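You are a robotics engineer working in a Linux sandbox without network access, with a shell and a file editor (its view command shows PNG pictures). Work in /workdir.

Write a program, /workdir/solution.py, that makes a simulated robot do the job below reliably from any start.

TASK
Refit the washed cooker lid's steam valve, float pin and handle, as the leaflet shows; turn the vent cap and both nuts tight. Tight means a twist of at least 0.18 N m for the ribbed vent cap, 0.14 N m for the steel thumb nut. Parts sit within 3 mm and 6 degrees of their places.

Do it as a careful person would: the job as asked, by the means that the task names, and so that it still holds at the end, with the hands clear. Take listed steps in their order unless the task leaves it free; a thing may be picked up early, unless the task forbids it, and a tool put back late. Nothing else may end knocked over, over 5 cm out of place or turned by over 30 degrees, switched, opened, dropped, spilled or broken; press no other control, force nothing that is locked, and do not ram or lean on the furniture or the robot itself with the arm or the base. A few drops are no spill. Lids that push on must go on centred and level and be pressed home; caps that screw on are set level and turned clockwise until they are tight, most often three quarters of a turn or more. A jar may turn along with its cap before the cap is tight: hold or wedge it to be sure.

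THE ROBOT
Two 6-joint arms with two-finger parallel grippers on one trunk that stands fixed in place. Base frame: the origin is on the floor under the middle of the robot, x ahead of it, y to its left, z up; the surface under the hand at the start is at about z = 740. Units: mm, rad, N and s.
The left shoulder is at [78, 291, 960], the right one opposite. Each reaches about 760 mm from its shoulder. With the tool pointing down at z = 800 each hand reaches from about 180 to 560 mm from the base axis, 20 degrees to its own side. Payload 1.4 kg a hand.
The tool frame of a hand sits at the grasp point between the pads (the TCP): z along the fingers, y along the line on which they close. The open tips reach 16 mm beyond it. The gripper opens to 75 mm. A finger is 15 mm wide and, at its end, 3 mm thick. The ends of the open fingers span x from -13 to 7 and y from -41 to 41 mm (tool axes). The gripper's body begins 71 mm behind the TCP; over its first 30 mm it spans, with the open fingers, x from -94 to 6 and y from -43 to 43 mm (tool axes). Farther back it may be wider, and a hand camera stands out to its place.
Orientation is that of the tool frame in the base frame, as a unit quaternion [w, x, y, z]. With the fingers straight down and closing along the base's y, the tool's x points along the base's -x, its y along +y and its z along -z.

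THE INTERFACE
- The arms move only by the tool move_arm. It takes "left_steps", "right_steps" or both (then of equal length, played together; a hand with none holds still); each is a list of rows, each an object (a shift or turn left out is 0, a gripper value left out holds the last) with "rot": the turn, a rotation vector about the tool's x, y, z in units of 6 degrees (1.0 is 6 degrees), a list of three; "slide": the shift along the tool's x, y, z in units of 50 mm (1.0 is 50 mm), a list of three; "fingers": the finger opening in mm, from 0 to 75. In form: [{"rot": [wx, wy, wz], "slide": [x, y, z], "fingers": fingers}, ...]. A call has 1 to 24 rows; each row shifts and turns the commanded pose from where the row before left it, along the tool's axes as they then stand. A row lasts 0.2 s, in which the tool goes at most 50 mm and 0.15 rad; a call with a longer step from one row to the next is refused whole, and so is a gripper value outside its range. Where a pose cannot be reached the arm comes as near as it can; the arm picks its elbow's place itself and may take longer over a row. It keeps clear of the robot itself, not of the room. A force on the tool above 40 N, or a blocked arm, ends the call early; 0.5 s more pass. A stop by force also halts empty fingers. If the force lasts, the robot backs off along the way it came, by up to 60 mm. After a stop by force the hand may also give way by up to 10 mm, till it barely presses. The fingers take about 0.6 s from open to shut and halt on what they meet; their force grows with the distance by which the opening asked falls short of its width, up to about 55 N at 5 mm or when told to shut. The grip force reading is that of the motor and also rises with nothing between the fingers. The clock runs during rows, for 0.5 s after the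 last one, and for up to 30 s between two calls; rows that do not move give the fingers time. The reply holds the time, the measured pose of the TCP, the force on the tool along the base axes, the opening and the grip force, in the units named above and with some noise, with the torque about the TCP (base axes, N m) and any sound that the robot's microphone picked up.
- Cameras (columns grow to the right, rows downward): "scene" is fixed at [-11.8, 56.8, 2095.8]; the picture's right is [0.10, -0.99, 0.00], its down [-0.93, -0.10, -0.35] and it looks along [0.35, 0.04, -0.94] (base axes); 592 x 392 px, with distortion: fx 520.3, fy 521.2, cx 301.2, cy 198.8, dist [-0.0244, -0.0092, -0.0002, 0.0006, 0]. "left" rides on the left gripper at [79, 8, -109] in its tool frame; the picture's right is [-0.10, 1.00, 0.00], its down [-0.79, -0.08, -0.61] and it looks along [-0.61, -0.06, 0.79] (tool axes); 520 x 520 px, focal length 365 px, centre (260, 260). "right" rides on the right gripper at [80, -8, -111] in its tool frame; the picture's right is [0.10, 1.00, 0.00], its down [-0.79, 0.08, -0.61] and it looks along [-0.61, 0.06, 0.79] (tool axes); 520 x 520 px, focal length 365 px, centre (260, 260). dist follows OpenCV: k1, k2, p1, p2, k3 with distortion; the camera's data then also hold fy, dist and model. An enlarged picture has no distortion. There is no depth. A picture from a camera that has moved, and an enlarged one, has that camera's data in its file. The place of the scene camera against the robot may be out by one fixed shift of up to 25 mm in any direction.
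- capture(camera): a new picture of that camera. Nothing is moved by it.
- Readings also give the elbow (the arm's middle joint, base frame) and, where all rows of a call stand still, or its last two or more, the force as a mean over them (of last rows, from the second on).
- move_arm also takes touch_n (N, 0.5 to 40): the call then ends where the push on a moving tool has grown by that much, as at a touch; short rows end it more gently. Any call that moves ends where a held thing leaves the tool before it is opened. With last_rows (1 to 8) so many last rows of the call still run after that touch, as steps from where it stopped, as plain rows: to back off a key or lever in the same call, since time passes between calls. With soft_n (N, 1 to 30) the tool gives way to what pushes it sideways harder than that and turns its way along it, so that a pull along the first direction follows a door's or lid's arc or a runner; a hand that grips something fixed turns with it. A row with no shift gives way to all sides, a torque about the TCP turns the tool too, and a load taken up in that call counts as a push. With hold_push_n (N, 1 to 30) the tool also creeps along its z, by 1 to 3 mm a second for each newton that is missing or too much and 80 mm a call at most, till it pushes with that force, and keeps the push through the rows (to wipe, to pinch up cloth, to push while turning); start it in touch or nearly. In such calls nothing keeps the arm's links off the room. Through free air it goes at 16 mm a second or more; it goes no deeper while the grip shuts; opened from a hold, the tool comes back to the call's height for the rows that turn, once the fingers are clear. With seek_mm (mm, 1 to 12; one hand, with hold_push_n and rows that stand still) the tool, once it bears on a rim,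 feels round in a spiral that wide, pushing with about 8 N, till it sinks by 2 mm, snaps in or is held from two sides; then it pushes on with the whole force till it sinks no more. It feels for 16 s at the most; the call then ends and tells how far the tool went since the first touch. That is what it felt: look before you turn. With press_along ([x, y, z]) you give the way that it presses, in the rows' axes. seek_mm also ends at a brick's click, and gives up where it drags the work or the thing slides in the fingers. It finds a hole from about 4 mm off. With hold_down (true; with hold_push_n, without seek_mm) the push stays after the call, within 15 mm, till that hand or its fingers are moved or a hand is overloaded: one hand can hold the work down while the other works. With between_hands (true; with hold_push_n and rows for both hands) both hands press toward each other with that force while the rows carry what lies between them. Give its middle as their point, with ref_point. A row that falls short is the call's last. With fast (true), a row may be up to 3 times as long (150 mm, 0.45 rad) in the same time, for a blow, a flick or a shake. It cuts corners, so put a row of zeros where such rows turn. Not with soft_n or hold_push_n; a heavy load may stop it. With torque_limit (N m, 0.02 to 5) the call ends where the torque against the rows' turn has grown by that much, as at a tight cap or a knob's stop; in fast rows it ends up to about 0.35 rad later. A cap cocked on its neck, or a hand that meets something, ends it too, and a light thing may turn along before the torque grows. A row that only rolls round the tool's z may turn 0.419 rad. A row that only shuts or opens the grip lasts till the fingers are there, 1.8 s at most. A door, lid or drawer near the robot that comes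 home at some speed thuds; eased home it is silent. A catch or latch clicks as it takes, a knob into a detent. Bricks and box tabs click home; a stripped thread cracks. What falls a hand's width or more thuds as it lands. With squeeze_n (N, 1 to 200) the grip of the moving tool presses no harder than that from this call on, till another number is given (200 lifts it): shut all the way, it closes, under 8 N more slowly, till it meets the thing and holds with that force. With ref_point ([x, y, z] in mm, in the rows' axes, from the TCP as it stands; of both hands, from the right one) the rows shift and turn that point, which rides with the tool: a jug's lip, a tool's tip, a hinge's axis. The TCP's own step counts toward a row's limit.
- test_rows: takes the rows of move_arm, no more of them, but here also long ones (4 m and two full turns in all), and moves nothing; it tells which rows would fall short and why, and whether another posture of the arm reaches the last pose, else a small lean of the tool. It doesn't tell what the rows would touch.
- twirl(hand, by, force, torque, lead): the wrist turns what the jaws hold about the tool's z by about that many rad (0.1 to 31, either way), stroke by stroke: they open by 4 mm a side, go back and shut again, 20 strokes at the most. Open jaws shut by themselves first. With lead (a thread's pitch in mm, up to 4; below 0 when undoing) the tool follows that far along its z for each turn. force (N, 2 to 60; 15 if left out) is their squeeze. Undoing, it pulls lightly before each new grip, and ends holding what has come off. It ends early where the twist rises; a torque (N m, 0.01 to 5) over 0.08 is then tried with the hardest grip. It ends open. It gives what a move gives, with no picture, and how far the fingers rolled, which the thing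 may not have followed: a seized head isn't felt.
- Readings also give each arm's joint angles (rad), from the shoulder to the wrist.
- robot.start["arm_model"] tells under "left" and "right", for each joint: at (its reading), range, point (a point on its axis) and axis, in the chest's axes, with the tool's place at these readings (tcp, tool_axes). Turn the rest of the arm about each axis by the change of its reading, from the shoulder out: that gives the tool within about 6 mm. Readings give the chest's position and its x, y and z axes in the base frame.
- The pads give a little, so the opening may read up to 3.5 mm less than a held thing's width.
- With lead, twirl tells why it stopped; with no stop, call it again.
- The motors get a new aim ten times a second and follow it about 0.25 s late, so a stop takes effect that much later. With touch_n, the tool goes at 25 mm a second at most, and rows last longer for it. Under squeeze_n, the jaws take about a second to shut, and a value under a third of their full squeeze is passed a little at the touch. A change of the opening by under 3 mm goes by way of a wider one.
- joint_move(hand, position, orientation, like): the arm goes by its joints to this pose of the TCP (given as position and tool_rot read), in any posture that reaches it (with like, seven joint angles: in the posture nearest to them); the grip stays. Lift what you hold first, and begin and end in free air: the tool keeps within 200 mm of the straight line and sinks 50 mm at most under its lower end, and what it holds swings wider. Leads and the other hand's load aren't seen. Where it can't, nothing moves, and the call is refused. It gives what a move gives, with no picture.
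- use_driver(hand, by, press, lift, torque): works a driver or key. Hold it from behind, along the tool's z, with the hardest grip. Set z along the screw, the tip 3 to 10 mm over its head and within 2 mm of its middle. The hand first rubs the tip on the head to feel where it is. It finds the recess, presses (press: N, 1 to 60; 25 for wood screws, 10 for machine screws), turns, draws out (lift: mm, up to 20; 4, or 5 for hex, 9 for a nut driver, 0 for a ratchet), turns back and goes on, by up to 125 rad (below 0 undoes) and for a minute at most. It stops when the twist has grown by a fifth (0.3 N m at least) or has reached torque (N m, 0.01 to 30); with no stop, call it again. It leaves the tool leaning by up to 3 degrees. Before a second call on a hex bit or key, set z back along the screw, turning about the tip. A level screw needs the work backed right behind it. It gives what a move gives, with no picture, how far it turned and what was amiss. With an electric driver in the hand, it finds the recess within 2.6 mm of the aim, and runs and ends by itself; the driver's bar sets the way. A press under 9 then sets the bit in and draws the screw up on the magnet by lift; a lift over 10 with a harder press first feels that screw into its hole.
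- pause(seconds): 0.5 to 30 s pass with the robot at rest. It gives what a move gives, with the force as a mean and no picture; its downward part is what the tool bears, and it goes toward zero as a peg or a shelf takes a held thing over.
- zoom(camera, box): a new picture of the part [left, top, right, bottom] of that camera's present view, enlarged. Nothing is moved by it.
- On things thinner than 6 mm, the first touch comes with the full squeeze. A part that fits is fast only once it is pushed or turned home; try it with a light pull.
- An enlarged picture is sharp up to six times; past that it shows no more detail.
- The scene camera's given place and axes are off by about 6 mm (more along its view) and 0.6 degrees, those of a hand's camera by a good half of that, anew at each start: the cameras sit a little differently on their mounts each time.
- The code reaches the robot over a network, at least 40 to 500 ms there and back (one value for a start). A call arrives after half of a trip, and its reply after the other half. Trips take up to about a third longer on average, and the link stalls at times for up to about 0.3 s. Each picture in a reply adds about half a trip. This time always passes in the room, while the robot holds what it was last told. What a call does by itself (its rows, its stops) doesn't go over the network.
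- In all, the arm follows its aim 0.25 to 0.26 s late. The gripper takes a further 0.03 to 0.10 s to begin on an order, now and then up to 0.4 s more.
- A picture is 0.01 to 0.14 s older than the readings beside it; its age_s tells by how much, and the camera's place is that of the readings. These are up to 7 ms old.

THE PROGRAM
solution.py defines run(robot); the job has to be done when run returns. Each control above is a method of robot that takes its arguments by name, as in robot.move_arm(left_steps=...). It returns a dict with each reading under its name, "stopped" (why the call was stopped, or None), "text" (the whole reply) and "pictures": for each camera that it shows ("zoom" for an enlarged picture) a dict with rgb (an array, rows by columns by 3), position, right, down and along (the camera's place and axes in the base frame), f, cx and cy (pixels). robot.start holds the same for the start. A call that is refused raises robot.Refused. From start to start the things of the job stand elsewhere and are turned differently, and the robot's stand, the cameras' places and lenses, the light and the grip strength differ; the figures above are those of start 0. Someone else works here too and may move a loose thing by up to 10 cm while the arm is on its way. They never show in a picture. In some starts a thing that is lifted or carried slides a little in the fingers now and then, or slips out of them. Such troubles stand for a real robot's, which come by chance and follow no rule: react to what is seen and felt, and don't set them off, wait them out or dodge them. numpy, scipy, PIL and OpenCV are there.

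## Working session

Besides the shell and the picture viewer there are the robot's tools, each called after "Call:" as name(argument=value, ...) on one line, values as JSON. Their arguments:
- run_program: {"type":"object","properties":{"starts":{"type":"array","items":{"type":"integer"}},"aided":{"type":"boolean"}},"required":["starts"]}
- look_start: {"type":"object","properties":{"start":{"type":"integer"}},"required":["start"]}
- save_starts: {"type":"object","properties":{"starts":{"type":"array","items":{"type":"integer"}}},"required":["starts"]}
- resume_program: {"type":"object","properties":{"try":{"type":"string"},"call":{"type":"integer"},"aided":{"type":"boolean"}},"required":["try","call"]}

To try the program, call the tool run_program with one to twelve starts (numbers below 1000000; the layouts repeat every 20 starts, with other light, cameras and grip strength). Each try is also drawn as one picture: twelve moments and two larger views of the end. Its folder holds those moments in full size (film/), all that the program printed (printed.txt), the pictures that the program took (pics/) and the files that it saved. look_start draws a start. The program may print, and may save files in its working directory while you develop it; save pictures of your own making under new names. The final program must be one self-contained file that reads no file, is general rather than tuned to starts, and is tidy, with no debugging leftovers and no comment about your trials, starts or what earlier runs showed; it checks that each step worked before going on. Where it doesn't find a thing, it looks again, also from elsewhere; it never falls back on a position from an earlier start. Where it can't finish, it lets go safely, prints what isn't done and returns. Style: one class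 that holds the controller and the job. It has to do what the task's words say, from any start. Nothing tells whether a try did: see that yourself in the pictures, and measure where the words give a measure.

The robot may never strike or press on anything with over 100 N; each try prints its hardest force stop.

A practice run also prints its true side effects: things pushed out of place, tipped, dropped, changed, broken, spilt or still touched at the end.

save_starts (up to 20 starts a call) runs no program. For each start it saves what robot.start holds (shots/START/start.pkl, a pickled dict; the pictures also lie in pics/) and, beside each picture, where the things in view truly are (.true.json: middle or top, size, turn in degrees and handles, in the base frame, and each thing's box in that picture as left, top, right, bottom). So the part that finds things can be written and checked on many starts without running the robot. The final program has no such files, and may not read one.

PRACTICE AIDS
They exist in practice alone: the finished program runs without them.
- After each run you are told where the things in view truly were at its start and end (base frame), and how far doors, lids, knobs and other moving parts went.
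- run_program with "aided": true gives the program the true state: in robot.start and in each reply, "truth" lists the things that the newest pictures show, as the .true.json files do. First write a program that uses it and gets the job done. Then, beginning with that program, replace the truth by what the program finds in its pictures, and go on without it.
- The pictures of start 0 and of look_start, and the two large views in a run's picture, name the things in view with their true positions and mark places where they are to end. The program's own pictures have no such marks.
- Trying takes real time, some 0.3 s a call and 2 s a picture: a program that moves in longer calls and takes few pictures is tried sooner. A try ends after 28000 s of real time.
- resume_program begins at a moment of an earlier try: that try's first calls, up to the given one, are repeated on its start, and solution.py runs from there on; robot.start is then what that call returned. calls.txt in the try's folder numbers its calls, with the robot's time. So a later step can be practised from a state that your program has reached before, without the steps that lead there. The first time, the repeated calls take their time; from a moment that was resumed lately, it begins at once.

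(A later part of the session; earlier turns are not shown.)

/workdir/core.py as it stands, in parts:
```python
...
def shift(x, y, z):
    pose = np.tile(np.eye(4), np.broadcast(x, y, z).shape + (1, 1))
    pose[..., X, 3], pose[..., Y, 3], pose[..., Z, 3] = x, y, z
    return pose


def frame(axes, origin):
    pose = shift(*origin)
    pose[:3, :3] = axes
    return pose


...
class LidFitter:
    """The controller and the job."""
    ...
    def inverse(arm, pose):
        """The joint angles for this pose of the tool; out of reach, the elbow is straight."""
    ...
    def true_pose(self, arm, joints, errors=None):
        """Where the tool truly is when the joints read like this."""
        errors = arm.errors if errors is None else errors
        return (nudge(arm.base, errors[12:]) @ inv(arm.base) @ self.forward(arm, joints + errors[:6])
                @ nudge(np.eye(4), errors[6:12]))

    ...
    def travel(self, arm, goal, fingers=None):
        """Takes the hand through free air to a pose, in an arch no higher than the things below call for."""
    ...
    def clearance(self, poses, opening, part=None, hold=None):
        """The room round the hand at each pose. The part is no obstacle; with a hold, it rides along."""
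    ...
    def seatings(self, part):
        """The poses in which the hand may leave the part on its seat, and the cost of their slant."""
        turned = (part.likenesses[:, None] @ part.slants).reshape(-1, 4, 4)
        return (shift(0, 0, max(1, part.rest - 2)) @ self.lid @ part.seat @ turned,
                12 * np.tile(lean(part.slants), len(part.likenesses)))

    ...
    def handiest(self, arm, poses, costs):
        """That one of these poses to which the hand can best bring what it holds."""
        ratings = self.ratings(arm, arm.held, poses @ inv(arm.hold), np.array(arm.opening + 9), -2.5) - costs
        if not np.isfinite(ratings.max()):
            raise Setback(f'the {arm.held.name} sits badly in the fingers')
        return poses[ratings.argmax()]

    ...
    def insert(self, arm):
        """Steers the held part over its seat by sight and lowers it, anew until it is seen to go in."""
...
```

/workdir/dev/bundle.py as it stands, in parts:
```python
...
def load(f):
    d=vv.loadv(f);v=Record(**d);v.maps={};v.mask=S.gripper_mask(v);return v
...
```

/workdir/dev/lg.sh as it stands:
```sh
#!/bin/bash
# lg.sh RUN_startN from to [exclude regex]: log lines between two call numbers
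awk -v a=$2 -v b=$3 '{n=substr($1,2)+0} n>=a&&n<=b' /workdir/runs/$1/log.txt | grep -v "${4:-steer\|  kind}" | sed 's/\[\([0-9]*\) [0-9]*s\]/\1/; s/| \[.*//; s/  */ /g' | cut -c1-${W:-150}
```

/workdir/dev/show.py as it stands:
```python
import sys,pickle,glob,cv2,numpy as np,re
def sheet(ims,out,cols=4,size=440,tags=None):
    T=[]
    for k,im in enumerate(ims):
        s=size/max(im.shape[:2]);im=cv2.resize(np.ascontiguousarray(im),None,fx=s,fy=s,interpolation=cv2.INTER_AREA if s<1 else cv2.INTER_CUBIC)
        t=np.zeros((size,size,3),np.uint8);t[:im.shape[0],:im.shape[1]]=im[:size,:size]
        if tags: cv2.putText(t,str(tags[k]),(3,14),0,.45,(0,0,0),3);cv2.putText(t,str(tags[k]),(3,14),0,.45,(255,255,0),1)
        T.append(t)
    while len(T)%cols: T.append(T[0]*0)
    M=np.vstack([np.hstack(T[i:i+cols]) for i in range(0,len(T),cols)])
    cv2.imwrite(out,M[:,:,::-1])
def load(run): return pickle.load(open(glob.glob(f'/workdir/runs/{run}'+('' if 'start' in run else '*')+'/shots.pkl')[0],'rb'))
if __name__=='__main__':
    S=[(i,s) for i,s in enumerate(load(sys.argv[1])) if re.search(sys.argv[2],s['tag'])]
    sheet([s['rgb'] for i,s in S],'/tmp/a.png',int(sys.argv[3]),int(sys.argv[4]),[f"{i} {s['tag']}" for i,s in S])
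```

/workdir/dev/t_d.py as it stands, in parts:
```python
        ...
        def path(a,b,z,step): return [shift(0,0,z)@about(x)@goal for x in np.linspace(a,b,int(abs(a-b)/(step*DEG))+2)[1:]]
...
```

View /tmp/a.png

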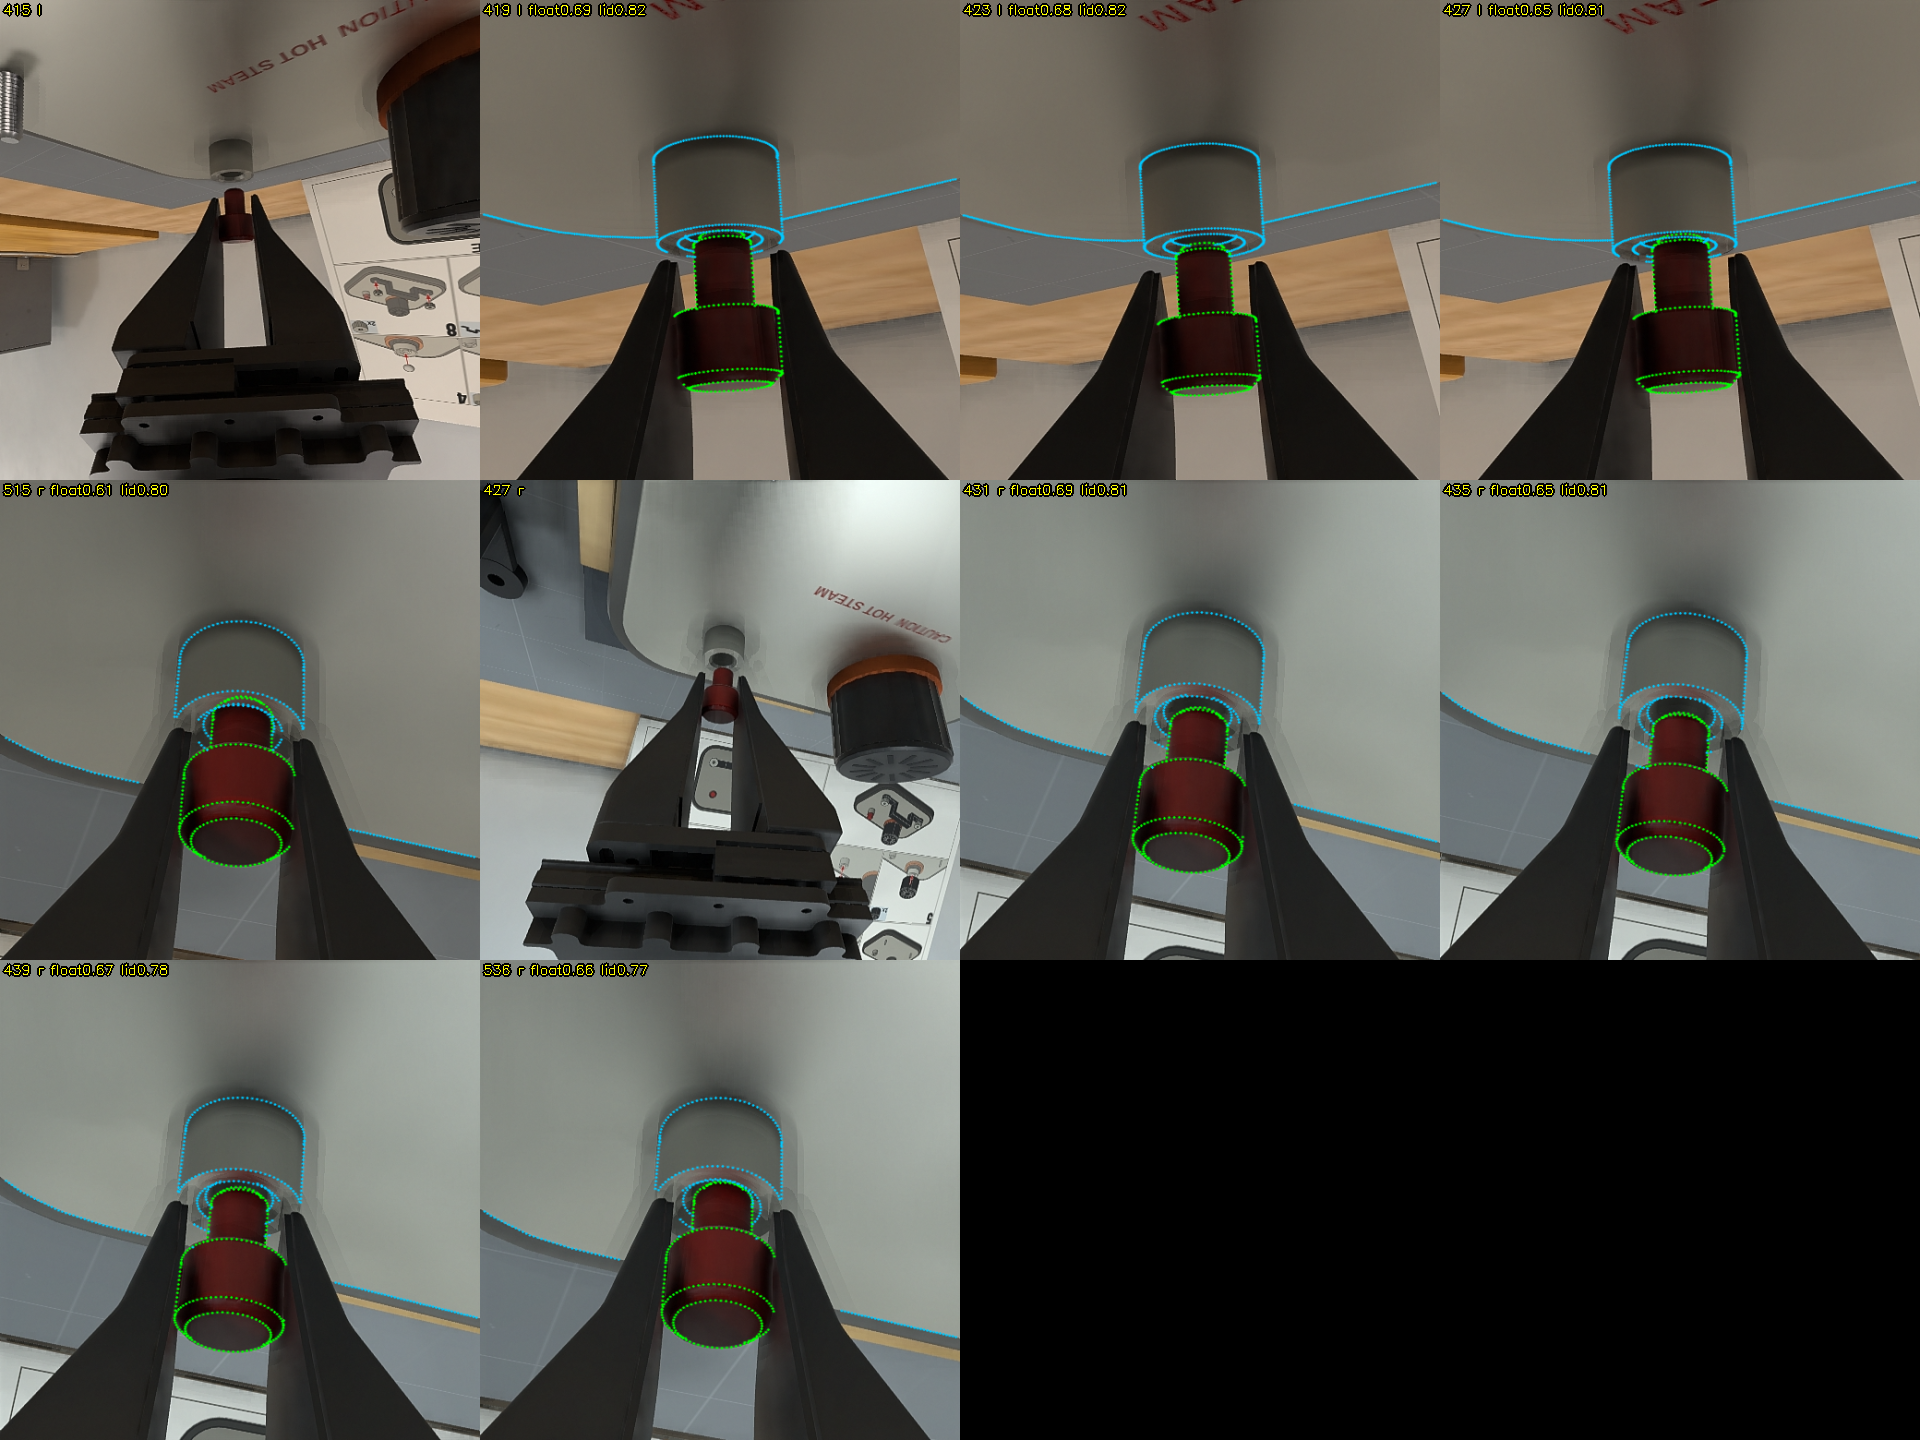

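```bash
cd /workdir; for s in 0 9 13 8; do echo == $s; grep -n "SETBACK\|STROKE\|PLAN\|CALL" runs/034_start$s/log.txt | grep -v "torque grew" | sed 's/  */ /g' | cut -c1-200; done
```

```text
== 0
26:[127 691s] PLAN sealing ring left -1.45 final 55.0 7
53:[171 820s] PLAN valve body left -1.07 final 33.8 7
79:[213 922s] PLAN valve ball left -1.25 final 16 7
88:[229 959s] CALL move_arm stopped: stopped in row 17 (left hand): the force on the tool passed its limit at 40 N (the readings are from after the stop); the commanded pose is now the measured one | 
89:[229 959s] SETBACK the left arm was stopped on its way: stopped in row 17 (left hand): the force on the tool passed its limit at 40 N (the readings are from after the stop); the commanded pose is n
98:[248 1005s] PLAN valve ball left -1.24 final 16 7
120:[286 1101s] PLAN vent cap left -0.31 final 51.6 7
149:[332 1194s] STROKE left 112.5 tilt 45 [16.38 0. 18.38]
208:[428 1533s] PLAN float pin left -1.7 relay 15.8 7
224:[460 1642s] PLAN float pin left -1.78 final 15.8 7
253:[506 1747s] PLAN handle right -0.53 final 18.0 7
282:[554 1837s] PLAN left nut left -0.68 final 21.72 7
292:[574 1880s] CALL move_arm stopped: stopped in row 11 (left hand): the held thing left the tool; the commanded pose is now the measured one | ["left joints allow a turn about the tool's z of: [1.92
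293:[574 1880s] SETBACK the left arm was stopped on its way: stopped in row 11 (left hand): the held thing left the tool; the commanded pose is now the measured one
300:[592 1912s] SETBACK the left nut is not in its place
303:[593 1916s] PLAN left nut left -1.46 final 21.72 7
305:[597 1925s] SETBACK the left nut is not where it was
312:[607 1947s] PLAN left nut left -0.74 final 21.72 7
337:[649 2035s] STROKE left 217.5 tilt 15 [ 5.72 0. 22.64]
445:[836 2619s] PLAN right nut right -0.67 final 21.72 7
447:[843 2632s] SETBACK the right nut is not where it was
474: self.log('SETBACK', trouble)
477: if a[0]=='SETBACK' and s.nset>MAXSET or a[0]=='cpu' and time.time()-s.t0>MAXT: raise TimeoutError('dev limit')
== 9
32:[132 774s] PLAN sealing ring left -1.07 final 55.0 7
34:[136 784s] SETBACK the sealing ring is not where it was
40:[145 810s] PLAN sealing ring left -1.11 final 55.0 7
65:[187 918s] PLAN valve body left -0.86 final 33.8 7
93:[231 1020s] PLAN valve ball left -1.14 final 16 7
119:[273 1114s] PLAN vent cap left -0.1 final 51.6 7
143:[314 1207s] STROKE left 135.0 tilt 25 [ 8.99 0. 23.56]
189:[391 1475s] PLAN float pin left -0.5 final 15.8 7
212:[433 1586s] PLAN handle right -0.83 final 18.0 7
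214:[441 1609s] PLAN handle right -1.23 final 18.5 7
216:[446 1617s] PLAN handle right -0.96 final 18.0 7
218:[453 1629s] CALL move_arm stopped: stopped in row 5 (right hand): the force on the tool passed its limit at 40 N (the readings are from after the stop); the commanded pose is now the measured one 
219:[453 1629s] SETBACK the right hand was stopped: stopped in row 5 (right hand): the force on the tool passed its limit at 40 N (the readings are from after the stop); the commanded pose is now the 
220:[456 1633s] CALL move_arm stopped: stopped in row 1 (right hand): the force on the tool passed its limit at 40 N (the readings are from after the stop); the commanded pose is now the measured one 
221:[456 1633s] SETBACK the right hand was stopped: stopped in row 1 (right hand): the force on the tool passed its limit at 40 N (the readings are from after the stop); the commanded pose is now the 
222:[459 1638s] CALL move_arm stopped: stopped in row 1 (right hand): the force on the tool passed its limit at 40 N (the readings are from after the stop); the commanded pose is now the measured one 
223:[459 1638s] SETBACK the right hand was stopped: stopped in row 1 (right hand): the force on the tool passed its limit at 40 N (the readings are from after the stop); the commanded pose is now the 
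224:[461 1642s] CALL move_arm stopped: stopped in row 4 (right hand): the force on the tool passed its limit at 40 N (the readings are from after the stop); the commanded pose is now the measured one 
225:[461 1642s] SETBACK the right hand was stopped: stopped in row 4 (right hand): the force on the tool passed its limit at 40 N (the readings are from after the stop); the commanded pose is now the 
250: self.log('SETBACK', trouble)
253: if a[0]=='SETBACK' and s.nset>MAXSET or a[0]=='cpu' and time.time()-s.t0>MAXT: raise TimeoutError('dev limit')
== 13
40:[153 965s] PLAN sealing ring left -1.42 final 55.0 7
68:[202 1105s] PLAN valve body left -1.25 final 33.8 7
96:[247 1248s] PLAN valve ball left -1.47 final 16 7
128:[296 1357s] PLAN vent cap left -0.27 final 51.6 7
152:[338 1476s] STROKE right 127.5 tilt 40 [14.71 0. 19.92]
160:[358 1538s] SETBACK the vent cap is not to be seen on its thread
161:[361 1545s] CALL move_arm stopped: stopped in row 4 (right hand): the force on the tool passed its limit at 40 N (the readings are from after the stop); the commanded pose is now the measured one 
162:[361 1545s] SETBACK the right hand was stopped: stopped in row 4 (right hand): the force on the tool passed its limit at 40 N (the readings are from after the stop); the commanded pose is now the 
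163:[363 1550s] CALL move_arm stopped: stopped in row 4 (right hand): the force on the tool passed its limit at 40 N (the readings are from after the stop); the commanded pose is now the measured one 
164:[363 1550s] SETBACK the right hand was stopped: stopped in row 4 (right hand): the force on the tool passed its limit at 40 N (the readings are from after the stop); the commanded pose is now the 
167:[364 1555s] STROKE right 127.5 tilt 40 [14.71 0. 19.92]
175:[380 1616s] SETBACK the vent cap is not to be seen on its thread
178:[384 1627s] STROKE right 127.5 tilt 40 [14.71 0. 19.92]
186:[401 1685s] SETBACK the vent cap is not to be seen on its thread
213: self.log('SETBACK', trouble)
216: if a[0]=='SETBACK' and s.nset>MAXSET or a[0]=='cpu' and time.time()-s.t0>MAXT: raise TimeoutError('dev limit')
== 8
31:[142 703s] PLAN sealing ring left -1.21 relay 55.0 7
33:[149 727s] SETBACK the sealing ring is not where it was
40:[158 778s] PLAN sealing ring left -1.22 relay 55.0 7
55:[189 867s] PLAN sealing ring right -2.16 final 55.0 7
80:[233 975s] PLAN valve body right -1.46 final 33.8 7
106:[277 1080s] PLAN valve ball right -1.78 final 16 7
135:[323 1184s] PLAN vent cap right -1.14 final 51.6 7
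169:[375 1298s] STROKE right 45.0 tilt 55 [19.3 0. 14.91]
267:[538 1795s] PLAN float pin left -1.66 relay 15.8 7
269:[545 1817s] PLAN float pin left -2.12 relay 15.8 7
286:[577 1877s] PLAN float pin right -0.9 final 15.8 7
318:[631 1987s] PLAN handle right -1.35 final 18.5 7
342:[672 2082s] PLAN left nut right -1.04 final 21.72 7
370:[716 2164s] STROKE left 90.0 tilt 55 [ 8.6 0. 14.02]
441:[835 2529s] SETBACK the fingers missed the left nut
444:[839 2540s] STROKE left 90.0 tilt 55 [ 8.6 0. 14.02]
460:[864 2601s] SETBACK the fingers missed the left nut
463:[868 2612s] STROKE left 90.0 tilt 55 [ 8.6 0. 14.02]
503:[929 2804s] SETBACK the fingers missed the left nut
506:[933 2817s] STROKE left 90.0 tilt 55 [ 8.6 0. 14.02]
522:[958 2882s] SETBACK the fingers missed the left nut
550: self.log('SETBACK', trouble)
553: if a[0]=='SETBACK' and s.nset>MAXSET or a[0]=='cpu' and time.time()-s.t0>MAXT: raise TimeoutError('dev limit')
```

```bash
cd /workdir; ls runs/034_start9 | head -30; sed -n 1,12p runs/034_start9/calls.txt | cut -c1-300; dev/lg.sh 034_start14 806 850
```

```text
calls.txt
film
film.png
log.txt
pics
printed.txt
solution.py
state_132_303.9.pkl
state_145_329.1.pkl
state_187_385.9.pkl
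state_231_441.5.pkl
state_273_498.4.pkl
state_314_551.4.pkl
state_391_687.7.pkl
state_433_743.7.pkl
v
1 2.8 s move_arm
2 3.7 s joint_move
3 4.9 s pause
4 7.7 s move_arm
5 8.6 s joint_move
6 9.8 s pause
7 10.1 s capture
8 14.8 s move_arm
9 15.7 s joint_move
10 16.9 s pause
11 17.2 s capture
12 22.6 s move_arm
806 STATE 806 right nut
806 cpu 246
806 PLAN right nut right -1.42 final 21.72 7
811 sight right nut 0.46 [ 0.9 -0.5 -1.88 0.25 -2.22 -0.06]
814 sight right nut 0.6 [-0.71 0.41 0.97 -2.04 0.81 1.69]
823 clamp 21.0 57.1
825 hold right nut 0.58 [-0.25 0.81 0.69 -1. 0.15 1.38] [ 7.63 0.12 14.05]
831 hold right nut 0.64 [ 0.01 0.02 -0.02 -0.37 0.03 0.58] [ 7.25 0.15 14.63]
831 lid 0.63 0.61 [-0.13 -0.16 -0.15 -2.03 -0.32 -0.26]
838 hold right nut 0.69 [ 0.14 0.3 -0.41 0.11 0.15 -0.12] [ 7.36 0.3 14.51]
838 lid 0.45 0.41 [-0.11 -0.03 -0.08 -0.88 0.67 0.29]
838 miss [-0.63 -0.02 -0.13 -1.83 -0.68 15.61]
843 hold right nut 0.68 [ 0.02 0.04 -0.05 0.02 -0. -0.02] [ 7.38 0.3 14.49]
843 lid 0.44 0.42 [-0.03 -0.09 -0.12 -1.17 1.09 0.4 ]
843 miss [ 0.01 -0.1 0.09 0.78 -0.27 16.65]
846 hold right nut 0.69 [-0.07 0.52 0.19 0.26 -0.17 -0.44] [ 7.64 0.13 14.05]
846 lid 0.38 0.27 [-0.16 0.14 -0.06 -0.55 0.73 -0.4 ]
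846 SETBACK the lid is not to be made out
```

```bash
cd /workdir; python3 dev/vv.py '034_start14:830,831,842,843,845,846' 3 520; cat > dev/vj.py <<'E'
# vj.py RUN from to: joint readings, force at each saved view
import sys,glob,pickle,numpy as np
np.set_printoptions(precision=2,suppress=True,linewidth=200)
for f in sorted(glob.glob(f'/workdir/runs/{sys.argv[1]}/v/*.pkl')):
    i=int(f[-8:-4])
    if int(sys.argv[2])<=i<=int(sys.argv[3]):
        d=pickle.load(open(f,'rb'));a=d['arm'];print(i,a[0],d['step'],d['joints'],d['tool'][:3,3].round(0),d['reply'][a+'_contact_force'])
E
python3 dev/vj.py 034_start9 425 470;python3 dev/vj.py 034_start13 335 405; python3 dev/vj.py 034_start0 213 275; python3 dev/vj.py 034_start8 790 870
```

```text
431 l float pin inspect [0.54 1.05 0.65 1.06 1.62 0.16] [522.  24. 880.] [-0.5, -0.3, 0.7]
432 l float pin inspect [0.54 1.05 0.65 1.06 1.62 0.16] [522.  24. 880.] [-0.5, -0.3, 0.7]
441 r handle pick [ 0.22  1.18  0.55  1.2   1.14 -1.61] [ 591. -152.  835.] [-7.3, -1.3, -3.0]
446 r handle pick [ 0.26  0.8   1.29  0.66  1.23 -1.58] [ 567. -152.  833.] [4.7, 1.1, 0.1]
451 r handle pick [ 0.24  1.15  0.57  1.2   1.14 -1.59] [ 586. -142.  843.] [-10.4, -2.4, -1.7]
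336 l vent cap inspect [ 0.54  0.93  0.82  0.94  1.52 -0.07] [519.  13. 894.] [-2.2, -0.1, -0.8]
337 l vent cap inspect [ 0.54  0.93  0.82  0.94  1.52 -0.07] [519.  13. 894.] [-2.2, -0.1, -0.8]
349 r vent cap screw [0.56 0.76 1.44 0.15 1.56 0.1 ] [540.  -2. 839.] [-2.2, -0.9, -0.2]
358 r vent cap screw [ 0.42  1.18  0.63  0.92  0.86 -1.13] [559.   3. 830.] [-10.1, -3.2, -0.9]
371 r vent cap screw [0.55 0.76 1.43 0.15 1.56 0.1 ] [541.  -3. 839.] [-0.2, 0.2, 0.7]
380 r vent cap screw [ 0.42  1.17  0.68  0.91  0.85 -1.13] [553.   1. 823.] [-10.6, -3.7, -0.8]
392 r vent cap screw [0.56 0.76 1.43 0.16 1.56 0.1 ] [540.  -2. 839.] [-0.8, 0.0, 0.8]
401 r vent cap screw [ 0.42  1.17  0.68  0.91  0.85 -1.12] [551.   1. 823.] [-11.1, -3.9, -0.6]
217 l valve ball pick [-0.45  1.04  1.01  1.26  1.55  0.08] [428. 467. 808.] [2.1, 0.2, 0.2]
220 l valve ball pick [-0.45  1.04  1.08  1.18  1.55  0.08] [424. 467. 789.] [0.4, 0.3, 1.0]
228 l valve ball pick [-0.45  1.04  1.07  1.21  1.55  0.09] [422. 466. 794.] [-0.3, 0.4, -1.3]
235 l valve ball down [0.78 1.07 0.95 1.13 1.48 0.  ] [364. -21. 793.] [-0.7, 0.8, 0.3]
246 l search [0.77 0.3  1.55 1.04 1.58 0.12] [318.  50. 954.] [0.6, -1.1, 0.0]
247 l search [0.77 0.3  1.55 1.04 1.58 0.12] [318.  50. 954.] [0.6, -1.1, 0.0]
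252 l valve ball pick [0.81 1.02 0.95 1.15 1.57 0.04] [368. -23. 814.] [-0.1, -0.1, 0.5]
255 l valve ball pick [0.81 1.05 1.01 1.07 1.57 0.05] [364. -21. 786.] [-0.5, -0.6, 0.6]
262 l valve ball pick [0.82 1.04 1.   1.08 1.57 0.04] [364. -23. 792.] [0.3, -0.4, -1.2]
266 l valve ball insert [ 0.49  1.03  0.86  0.72  1.57 -0.79] [591.  51. 847.] [1.7, -0.8, -0.8]
267 l valve ball insert [ 0.49  1.03  0.86  0.72  1.57 -0.79] [591.  51. 847.] [1.7, -0.8, -0.8]
272 l valve ball insert [ 0.49  1.04  0.89  0.66  1.57 -0.8 ] [596.  50. 836.] [-0.2, 0.6, 0.1]
273 l valve ball insert [ 0.49  1.04  0.89  0.66  1.57 -0.8 ] [596.  50. 836.] [-0.2, 0.6, 0.1]
275 l valve ball insert [ 0.49  1.05  0.92  0.61  1.57 -0.8 ] [597.  50. 823.] [1.7, -1.3, 0.9]
798 l left nut screw [0.64 1.22 0.81 0.37 2.25 0.64] [612. -10. 806.] [0.4, -0.6, 0.5]
805 l left nut screw [0.64 1.22 0.82 0.35 2.25 0.64] [612. -10. 806.] [-3.0, 2.6, 0.1]
814 l left nut screw [0.65 1.22 0.82 0.36 2.26 0.65] [612.  -9. 804.] [-2.7, 1.6, 0.4]
821 l left nut screw [0.66 1.23 0.8  0.43 2.26 0.63] [599.  -9. 798.] [-7.3, 3.2, 2.4]
830 l left nut screw [0.65 1.23 0.81 0.45 2.26 0.63] [597.  -1. 795.] [-8.0, 2.2, 3.7]
847 l left nut screw [ 0.48  0.95  1.33 -0.14  1.53  0.  ] [616.   5. 825.] [1.4, -0.8, -0.6]
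859 l left nut screw [0.65 1.22 0.81 0.44 2.25 0.63] [599.  -6. 797.] [-6.6, 2.0, 2.8]
```

View /tmp/a.png

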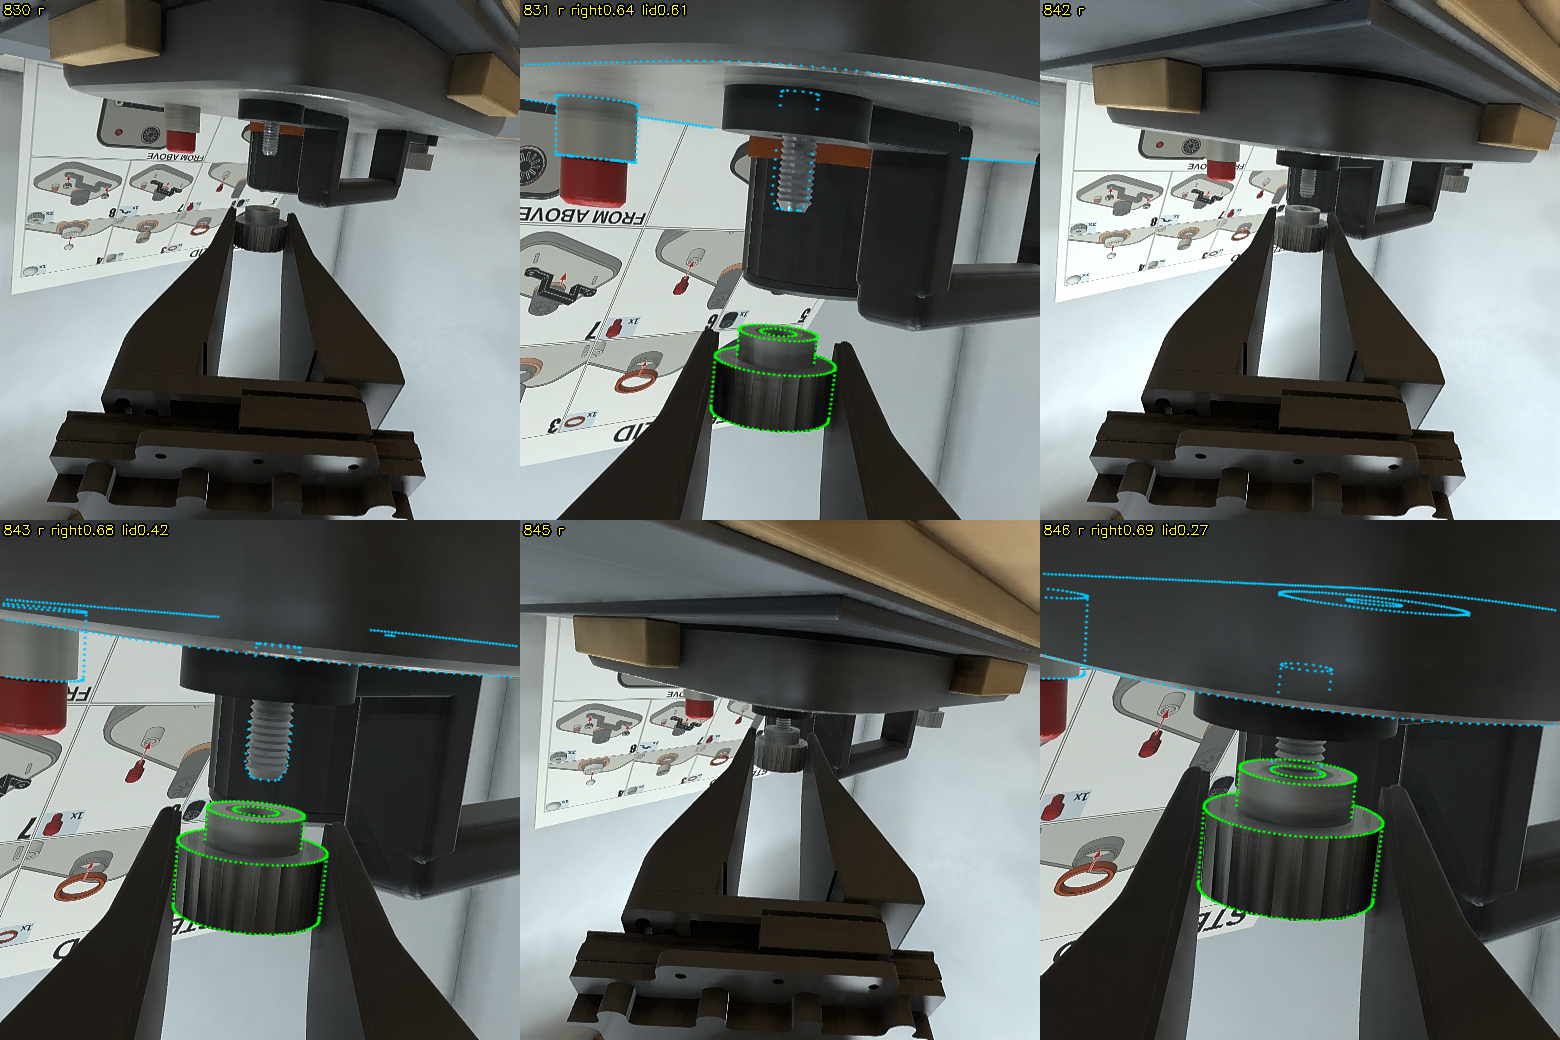

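```bash
cd /workdir; cat runs/034_start0/printed.txt | cut -c1-200 | head; sed -n 224,236p runs/034_start0/calls.txt; cat dev/pl2.py; cat dev/truthinit.py; cat dev/mock.py
```

```text
Setback: the left arm was stopped on its way: stopped in row 17 (left hand): the force on the tool passed its limit at 40 N (the readings are from after the stop); the commanded pose is now the measur
Setback: the left arm was stopped on its way: stopped in row 11 (left hand): the held thing left the tool; the commanded pose is now the measured one
Setback: the left nut is not in its place
Setback: the left nut is not where it was
Setback: the right nut is not where it was
224 398.9 s move_arm
225 400.0 s move_arm
226 401.1 s move_arm
227 403.2 s move_arm
228 403.4 s zoom
229 408.3 s move_arm
230 410.4 s move_arm
231 414.1 s move_arm
232 415.0 s joint_move
233 416.2 s pause
234 417.4 s pause
235 417.5 s zoom
236 419.5 s joint_move
# pl2.py N.. : planner with the poses found in run 031 where they agree with the truth
import sys,pickle,time,glob;sys.path.insert(0,'/workdir/dev');sys.path.insert(0,'/workdir')
from core import *
import core,truthinit
np.set_printoptions(precision=2,suppress=True,linewidth=200)
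def ht(T): return f"h{np.arctan2(-T[0,1],T[1,1])/DEG:.0f} t{np.arctan2(np.cross(T[:3,1],[0,0,1])@T[:3,2],-T[2,2])/DEG:.0f}"+(f" c{np.arcsin(T[2,1])/DEG:.0f}" if abs(T[2,1])>.1 else '')
def setup(n):
    s=LidFitter(Record(start=pickle.load(open(f'/workdir/shots/{n}/start.pkl','rb'))));s.lid=shift(*truthinit.LIDS[n],PLATE_Z);truthinit.init(s,vars(core),n)
    for p in s.parts:
        c=apply(p.pose,p.middle)[0];g=s.ground_under(c[None])[0];p.pose=shift(0,0,max(0,g-apply(p.pose,p.points)[:,2].min()))@p.pose
    for d in glob.glob('/workdir/runs/03[1-9]_start*'):
        if int(d.split('start')[1])%20!=n: continue
        for f in glob.glob(d+'/state_*.pkl'):
            st=pickle.load(open(f,'rb'))
            if st['tag'] not in('found','sealing ring'): continue
            for p in s.parts:
                for q in st['parts']:
                    if q['pose'] is None or q['name'].split()[-1]!=p.kind: continue
                    e=apply(p.pose,p.middle)[0]-apply(q['pose'],p.middle)[0]
                    if norm(e[:2])<28 and abs(e[2])<3 and abs(lean(q['pose'])-lean(p.pose))<(.6 if p.kind in('ring','cap','body') else .2): p.pose=shift(*e[:2],0)@q['pose']
    return s
def story(s,p,show=False):
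    o=[]
    for k in range(5):
        try: m=s.plan(p)
        except Setback as e: o.append(f'FAIL@{p.pose[:3,3].round()} l{lean(p.pose)/DEG:.0f} ax{p.pose[:3,2].round(1)}');break
        G=m.grasp;L=[l for l in p.likenesses if np.abs(p.grasps-inv(l)@G).max(axis=(1,2)).min()<1e-6][0];g=inv(L)@G
        r=s.ratings(m.arm,p,m.end.poses@g,np.array(min(75,m.width+8)))-m.end.costs;E=m.end.poses[r.argmax()]
        if show or m.value<-1.8 or not m.final or o: o.append(f"{m.arm.name[0]} {m.value:.1f} w{m.width:.0f}+{m.gap} {ht(p.pose@m.grasp)}>{ht(E@g)}"+('' if m.final else f" @{E[0,3]:.0f},{E[1,3]:.0f},{lean(E)/DEG:.0f}"))
        if m.final: break
        p.pose=m.end.poses[len(p.leans)//2]
    p.pose=s.lid@p.seat
    if p.twist:
        s.log=lambda *a:o.append(f'stroke {a[1][0]} {a[2]} t{a[4]}') if a[2]<100 else 0
        try: s.plan_stroke(p)
        except Setback: o.append('NOSTROKE')
    return o
if __name__=='__main__':
  for n in map(int,sys.argv[1:]):
    s=setup(n);out=[];t0=time.time()
    for p in s.parts:
        o=story(s,p)
        if o: out.append(p.name.split()[-1]+': '+' / '.join(o))
    print(n,f'{time.time()-t0:.0f}s',' | '.join(out),flush=True)
import numpy as np,pickle,json,glob
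KEY={'sealing ring':'ring','valve body':'body','valve ball':'ball','vent cap':'cap','float pin':'pin','handle':'handle','left nut':'nut','right nut':'nut'}
LIDS={0:(565,17),1:(515,-33),2:(515,-133),3:(515,17),4:(615,-33),5:(515,17),6:(515,67),7:(515,-83),8:(665,-83),9:(515,67),10:(515,67),11:(515,-33),12:(515,17),13:(515,-33),14:(515,-83),15:(515,-33),16:(565,-83),17:(515,-83),18:(515,67),19:(515,-83)}
def truth(n):
    t=json.load(open(glob.glob(f'/workdir/shots/{n%20}/pics/*scene.true.json')[0]))
    return t if isinstance(t,list) else next(v for v in t.values() if isinstance(v,list) and v and isinstance(v[0],dict))
def init(s,M,n,off=(0,0,0)):
    """rough part poses from the saved truth"""
    T=truth(n);nuts=sorted([t for t in T if 'nut' in t['name']],key=lambda t:-t['centre'][1]);spin,shift,DEG=M['spin'],M['shift'],M['DEG']
    for p in s.parts:
        t=nuts.pop(0) if 'nut' in p.name else next(t for t in T if KEY[p.name] in t['name'].split())
        tl=t['tilt']*DEG
        A=spin(2,t['yaw']*DEG)@(spin(0,tl) if p.name=='handle' and tl>1 else spin(1,tl if tl>1 and 'ball' not in p.name else 0))
        c=(p.points.min(0)+p.points.max(0))/2
        p.pose=shift(*(np.array(t['centre'])+off))@A@shift(*-c)
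# mock.py RUN_startN [fail rate]: the job's logic on an ideal robot, from the parts as found
import sys,glob,pickle,time,collections;sys.path.insert(0,'/workdir/dev');sys.path.insert(0,'/workdir')
from core import *
import core
np.set_printoptions(precision=2,suppress=True,linewidth=200)
class Fake:
    class Refused(Exception): pass
    def __init__(r):
        r.start=pickle.load(open('/workdir/shots/0/start.pkl','rb'));r.st=dict(r.start,stopped=None);r.n=collections.Counter();r.rows=0;r.T={};r.low=[];r.width=0
    def out(r):
        for h,T in r.T.items(): r.st[h+'_position']=T[:3,3].tolist();r.st[h+'_tool_rot']=np.roll(Rotation.from_matrix(T[:3,:3]).as_quat(),1).tolist()
        return dict(r.st)
    def move_arm(r,left_steps=None,right_steps=None,**k):
        h='left' if left_steps else 'right';r.n['move']+=1;r.st['stopped']=None;s=r.s;arm=next(a for a in s.arms if a.name==h)
        rows=left_steps or right_steps;r.rows+=len(rows);assert len(rows)<=24
        for w in rows:
            a,b=np.array(w['rot'])*6*DEG,np.array(w['slide'])*50
            assert norm(a)<=.15 and norm(b)<=50,(a,b)
            r.T[h]=r.T[h]@nudge(np.eye(4),np.r_[a,b])
            if 'fingers' in w: r.st[h+'_opening']=w['fingers'] or r.width-1
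            P=s.true_pose(arm,s.inverse(arm,r.T[h]));c=s.clearance(P[None],r.st[h+'_opening'],s.cur)[0]
            if c<-1: r.low.append((s.cur.name,round(float(c),1)))
        r.st[h+'_moment']=[0,0,0]
        if 'torque_limit' in k:
            s.cur.done=getattr(s.cur,'done',0)+len(rows)*7.5
            if s.cur.done>s.cur.turns*360: r.st['stopped']='torque grew'
        elif r.st[h+'_opening']<r.width and getattr(s.cur,'done',0)>getattr(s.cur,'turns',9)*360: r.st[h+'_moment']=[0,0,.5]
        return r.out()
    def pause(r,**k): r.n['pause']+=1;r.st['stopped']=None;return r.out()
    def joint_move(r,**k): r.n['joint']+=1;r.st['stopped']=None;return r.out()
    def capture(r,camera): r.n['pic']+=1;return dict(pictures={camera:r.start['pictures'][camera]})
    def zoom(r,camera,box): r.n['pic']+=1;return dict(pictures={'zoom':r.start['pictures'][camera]})
class M(LidFitter):
    def log(s,*a):
        if a[0] in SHOW: print(*a)
    def locate(s,view,shape,guesses,*a,**k):
        g=min(guesses,key=lambda g:g[2,3]);return Record(pose=g,score=.8 if s.random.random()>RATE else .1,marks=100,evidence=1)
    def refine(s,sights,pose,*a,**k): return Record(pose=pose,score=.8,marks=100)
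    def clamp(s,arm,part,width): s.robot.width=width;super().clamp(arm,part,width)
    def advance(s,part): s.cur=part;s.was=part.pose;super().advance(part)
    def set_down(s,arm,poses,costs):
        p=arm.held;s.was=poses[len(p.leans)//2] if len(poses)==len(p.leans)*len(p.likenesses) else poses[0];super().set_down(arm,poses,costs)
    def search(s):
        for p in s.missing(): p.pose=s.was
SHOW=sys.argv[3].split(',') if len(sys.argv)>3 else ('PLAN','STROKE');RATE=float(sys.argv[2]) if len(sys.argv)>2 else 0
for d in sorted(glob.glob(f'/workdir/runs/{sys.argv[1]}')):
    st=next(st for st in (pickle.load(open(f,'rb')) for f in glob.glob(d+'/state_*.pkl')) if st['tag'] in('found','sealing ring'))
    if any(q['pose'] is None for q in st['parts']): print(d,'incomplete');continue
    r=Fake();s=r.s=M(r);s.lid=st['lid'];s.worker=s.arms[0];t0=time.process_time()
    for a,b in zip(s.arms,st['arms']): a.errors=b.errors;a.eye_error=b.eye_error;a.calibrated=True;r.T[a.name]=a.read
    for p,q in zip(s.parts,st['parts']): p.pose=q['pose']
    print('==',d[-12:]);s.run();print(dict(r.n),r.rows,'rows; cpu',round(time.process_time()-t0),'low',{k:min(c for n,c in r.low if n==k) for k,_ in r.low})
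```

View /workdir/runs/034_start0/film.png

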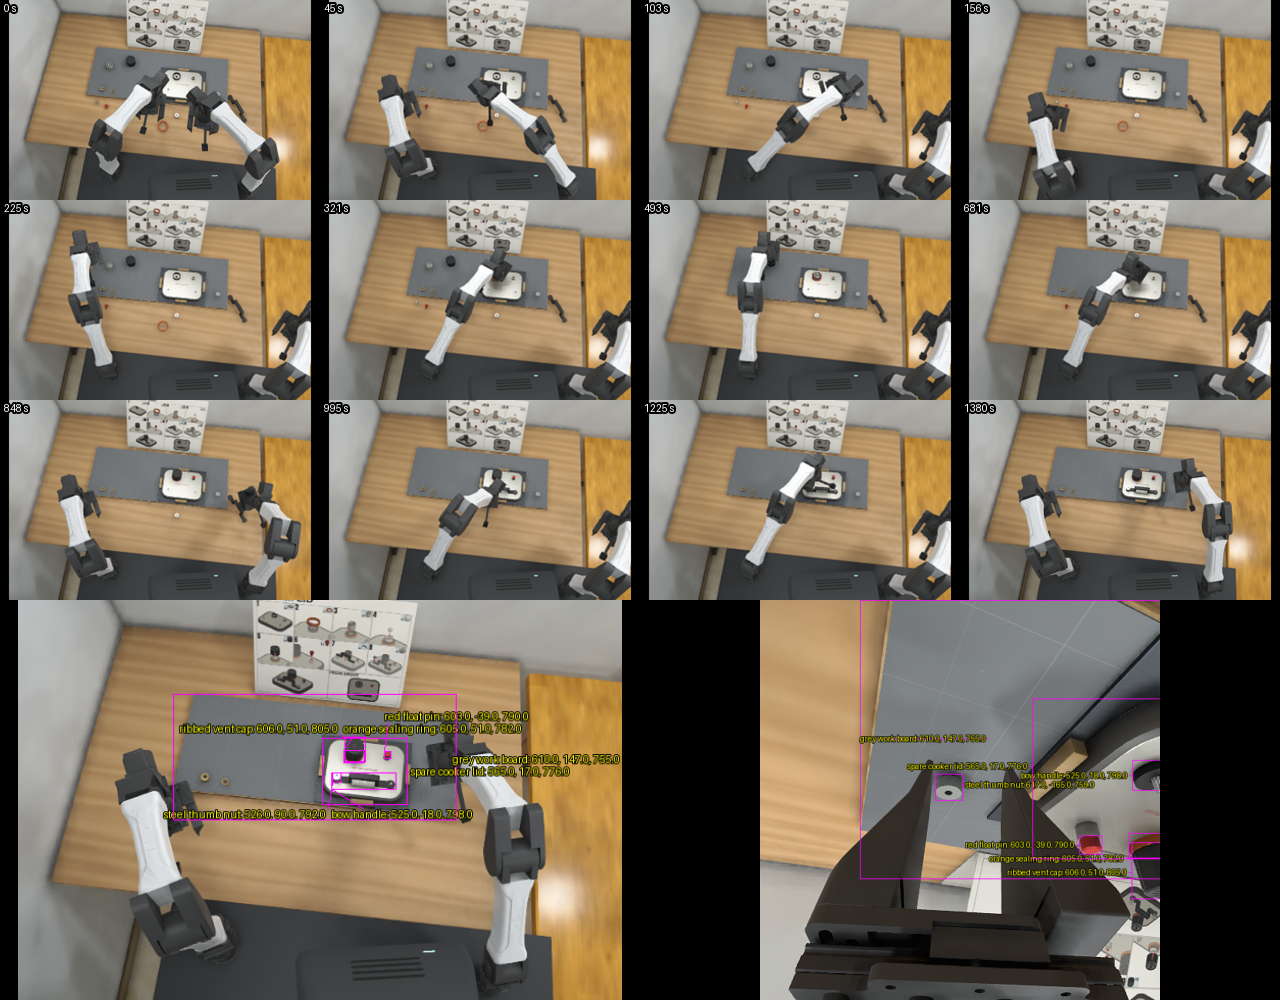

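```bash
cd /workdir; dev/lg.sh 034_start0 836 850; grep FOUND runs/034_start0/log.txt; dev/lg.sh 034_start0 560 610; python3 dev/vv.py '034_start0:843,597,606,611+034_start9:136+034_start8:149' 3 520; cat > /tmp/p.py <<'E'
import sys,pickle,glob;sys.path.insert(0,'/workdir');sys.path.insert(0,'/workdir/dev')
from core import *
np.set_printoptions(precision=2,suppress=True,linewidth=200)
st=pickle.load(open(glob.glob('/workdir/runs/034_start0/state_213_*')[0],'rb'))
s=LidFitter(Record(start=pickle.load(open('/workdir/shots/0/start.pkl','rb'))));s.lid=st['lid'];s.arms=st['arms']
for p,q in zip(s.parts,st['parts']): p.pose=q['pose']
v=pickle.load(open('/workdir/runs/034_start0/v/0228.pkl','rb'));arm=s.arms[0];arm.joints=v['joints'];arm.aim=v['read'];arm.opening=15;part=s.parts[2]
arm.held=part;arm.hold=inv(v['tool'])@shift(0,0,35)@part.pose;part.pose=None
f=[f for f in v['fits']];arm.hold=f[-1]['pose'] if norm(f[-1]['pose'][:3,3])<50 else arm.hold
att=s.handiest(arm,*s.seatings(part))[:3,:3]
goal=shift(0,0,part.top+22)@s.lid@frame(att,part.seat[:3,3])@inv(arm.hold)
def send(arm,aims,*a,**k):
    for i,A in enumerate(aims): print(i+1,s.inverse(arm,A),A[:3,3].round(),s.clearance(s.true_pose(arm,s.inverse(arm,A))[None],15,part,arm.hold).round())
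s.send=send;s.settle=lambda a:0
s.travel(arm,goal)
E
python3 /tmp/p.py
```

```text
836 STATE 836 right nut
836 cpu 213
836 PLAN right nut right -0.67 final 21.72 7
843 sight right nut 0.04 [-2.16 -1.31 0. -9.98 14.42 -1.92]
843 SETBACK the right nut is not where it was
843 Traceback (most recent call last):
[77 235s] FOUND right nut [391.73  35.36 747.5 ] 0.0
[78 267s] FOUND vent cap [670.34 315.05 771.5 ] 0.0
[83 325s] FOUND float pin [398.95 410.57 748.31] 92.0
[86 413s] FOUND valve ball [421.32 464.6  748.  ] 0.0
[96 483s] FOUND valve body [634.19 430.22 766.  ] 0.0
[103 548s] FOUND handle [ 467.94 -292.14  759.9 ] 0.0
[114 618s] FOUND sealing ring [326.46  95.31 744.  ] 0.0
[126 684s] FOUND left nut [ 528.04 -179.08  759.5 ] 0.0
[247 1003s] FOUND valve ball [363.11 -19.31 748.  ] 0.0
[459 1632s] FOUND float pin [359.55 119.89 748.55] 93.0
[606 1943s] FOUND left nut [439.69  77.55 747.5 ] 0.0
561 sight left nut 0.57 [-0.14 0.03 0. -2.24 -4.18 0.85]
564 sight left nut 0.55 [-0.17 -0.09 0. -0.35 0.14 -0.33]
571 clamp 20.0 55.6
573 hold left nut 0.54 [ 0.07 -0.53 -0.02 -1.28 -0.17 0.9 ] [ 3.76 -0.14 21.34]
574 CALL move_arm stopped: stopped in row 11 (left hand): the held thing left the tool; the commanded pose is now the measured one 
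574 SETBACK the left arm was stopped on its way: stopped in row 11 (left hand): the held thing left the tool; the commanded pose is now the measured o
582 lid 0.83 0.86 [-0.01 0.04 -0.97 -0.66 -0.5 -0.25]
582 INSPECT left nut 0.45 161 [ -3.43 -4.42 0. -1.03 2.07 -10.96] -2.0
587 lid 0.86 0.89 [-0.15 -0.17 -0.87 -0.37 -0.07 -0.91]
587 INSPECT left nut 0.36 159 [ -7.84 -2.49 -0.02 -0.23 1.18 -10.68] -2.0
592 lid 0.86 0.88 [ 0.27 -0.04 -0.86 0.32 0.77 -0.28]
592 INSPECT left nut 0.43 156 [ -1.3 -6.81 -0.03 -1.07 0.99 -11.32] -2.0
592 SETBACK the left nut is not in its place
593 STATE 593 left nut
593 cpu 189
593 PLAN left nut left -1.46 final 21.72 7
597 sight left nut 0.38 [ 1.62 1.28 0.05 -0.48 4.2 2.41]
597 SETBACK the left nut is not where it was
606 FOUND left nut [439.69 77.55 747.5 ] 0.0
606 searched
607 STATE 607 left nut
607 cpu 194
607 PLAN left nut left -0.74 final 21.72 7
1 [-0.44  1.02  1.07  1.22  1.55  0.08] [426. 468. 799.] [41.]
2 [-0.42  1.02  1.07  1.22  1.57  0.03] [432. 462. 800.] [38.]
3 [-0.39  1.02  1.06  1.21  1.58 -0.02] [438. 457. 801.] [35.]
4 [-0.36  1.02  1.06  1.2   1.6  -0.06] [444. 452. 802.] [34.]
5 [-0.33  1.02  1.05  1.19  1.61 -0.11] [451. 446. 803.] [33.]
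6 [-0.3   1.01  1.04  1.19  1.63 -0.16] [457. 440. 804.] [31.]
7 [-0.27  1.01  1.04  1.18  1.64 -0.21] [464. 434. 805.] [28.]
8 [-0.24  1.01  1.03  1.17  1.65 -0.26] [470. 428. 806.] [27.]
9 [-0.21  1.01  1.03  1.16  1.67 -0.3 ] [477. 421. 806.] [25.]
10 [-0.18  1.02  1.02  1.15  1.68 -0.36] [485. 414. 806.] [26.]
11 [-0.15  1.02  1.02  1.14  1.7  -0.4 ] [491. 406. 807.] [28.]
12 [-0.13  1.02  1.01  1.13  1.71 -0.45] [498. 399. 807.] [28.]
13 [-0.1   1.02  1.01  1.12  1.73 -0.5 ] [505. 391. 808.] [28.]
14 [-0.07  1.02  1.    1.1   1.74 -0.55] [513. 381. 809.] [29.]
15 [-0.04  1.03  1.    1.09  1.76 -0.6 ] [520. 373. 810.] [31.]
16 [-0.01  1.03  0.99  1.08  1.77 -0.65] [527. 362. 812.] [36.]
17 [ 0.02  1.03  0.98  1.07  1.79 -0.7 ] [534. 353. 813.] [39.]
18 [ 0.05  1.03  0.98  1.06  1.8  -0.75] [541. 342. 815.] [40.]
19 [ 0.08  1.03  0.97  1.05  1.82 -0.8 ] [547. 331. 817.] [42.]
20 [ 0.11  1.04  0.97  1.04  1.83 -0.85] [554. 319. 819.] [44.]
21 [ 0.14  1.04  0.96  1.03  1.85 -0.9 ] [560. 308. 821.] [45.]
22 [ 0.17  1.04  0.96  1.02  1.86 -0.95] [566. 295. 823.] [47.]
23 [ 0.21  1.04  0.95  1.    1.88 -1.  ] [571. 281. 825.] [50.]
24 [ 0.24  1.04  0.95  0.99  1.9  -1.05] [577. 268. 828.] [50.]
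25 [ 0.27  1.05  0.94  0.98  1.91 -1.11] [581. 253. 831.] [50.]
26 [ 0.3   1.05  0.93  0.97  1.93 -1.16] [586. 238. 834.] [50.]
27 [ 0.33  1.05  0.93  0.96  1.94 -1.21] [590. 223. 837.] [50.]
28 [ 0.36  1.05  0.92  0.95  1.96 -1.26] [593. 207. 840.] [50.]
29 [ 0.39  1.05  0.92  0.94  1.97 -1.31] [596. 191. 843.] [50.]
30 [ 0.42  1.06  0.91  0.92  1.99 -1.37] [598. 175. 847.] [50.]
31 [ 0.45  1.06  0.9   0.91  2.01 -1.42] [600. 158. 850.] [50.]
32 [ 0.49  1.06  0.9   0.9   2.02 -1.47] [601. 140. 853.] [50.]
33 [ 0.52  1.07  0.89  0.88  2.04 -1.53] [601. 122. 855.] [50.]
34 [ 0.55  1.07  0.89  0.87  2.05 -1.58] [601. 103. 857.] [44.]
35 [ 0.58  1.08  0.88  0.85  2.07 -1.63] [600.  85. 860.] [35.]
36 [ 0.62  1.09  0.87  0.84  2.09 -1.69] [598.  65. 862.] [31.]
37 [ 0.65  1.09  0.87  0.82  2.1  -1.74] [595.  45. 865.] [33.]
38 [ 0.66  1.11  0.87  0.8   2.11 -1.75] [596.  42. 856.] [24.]
```

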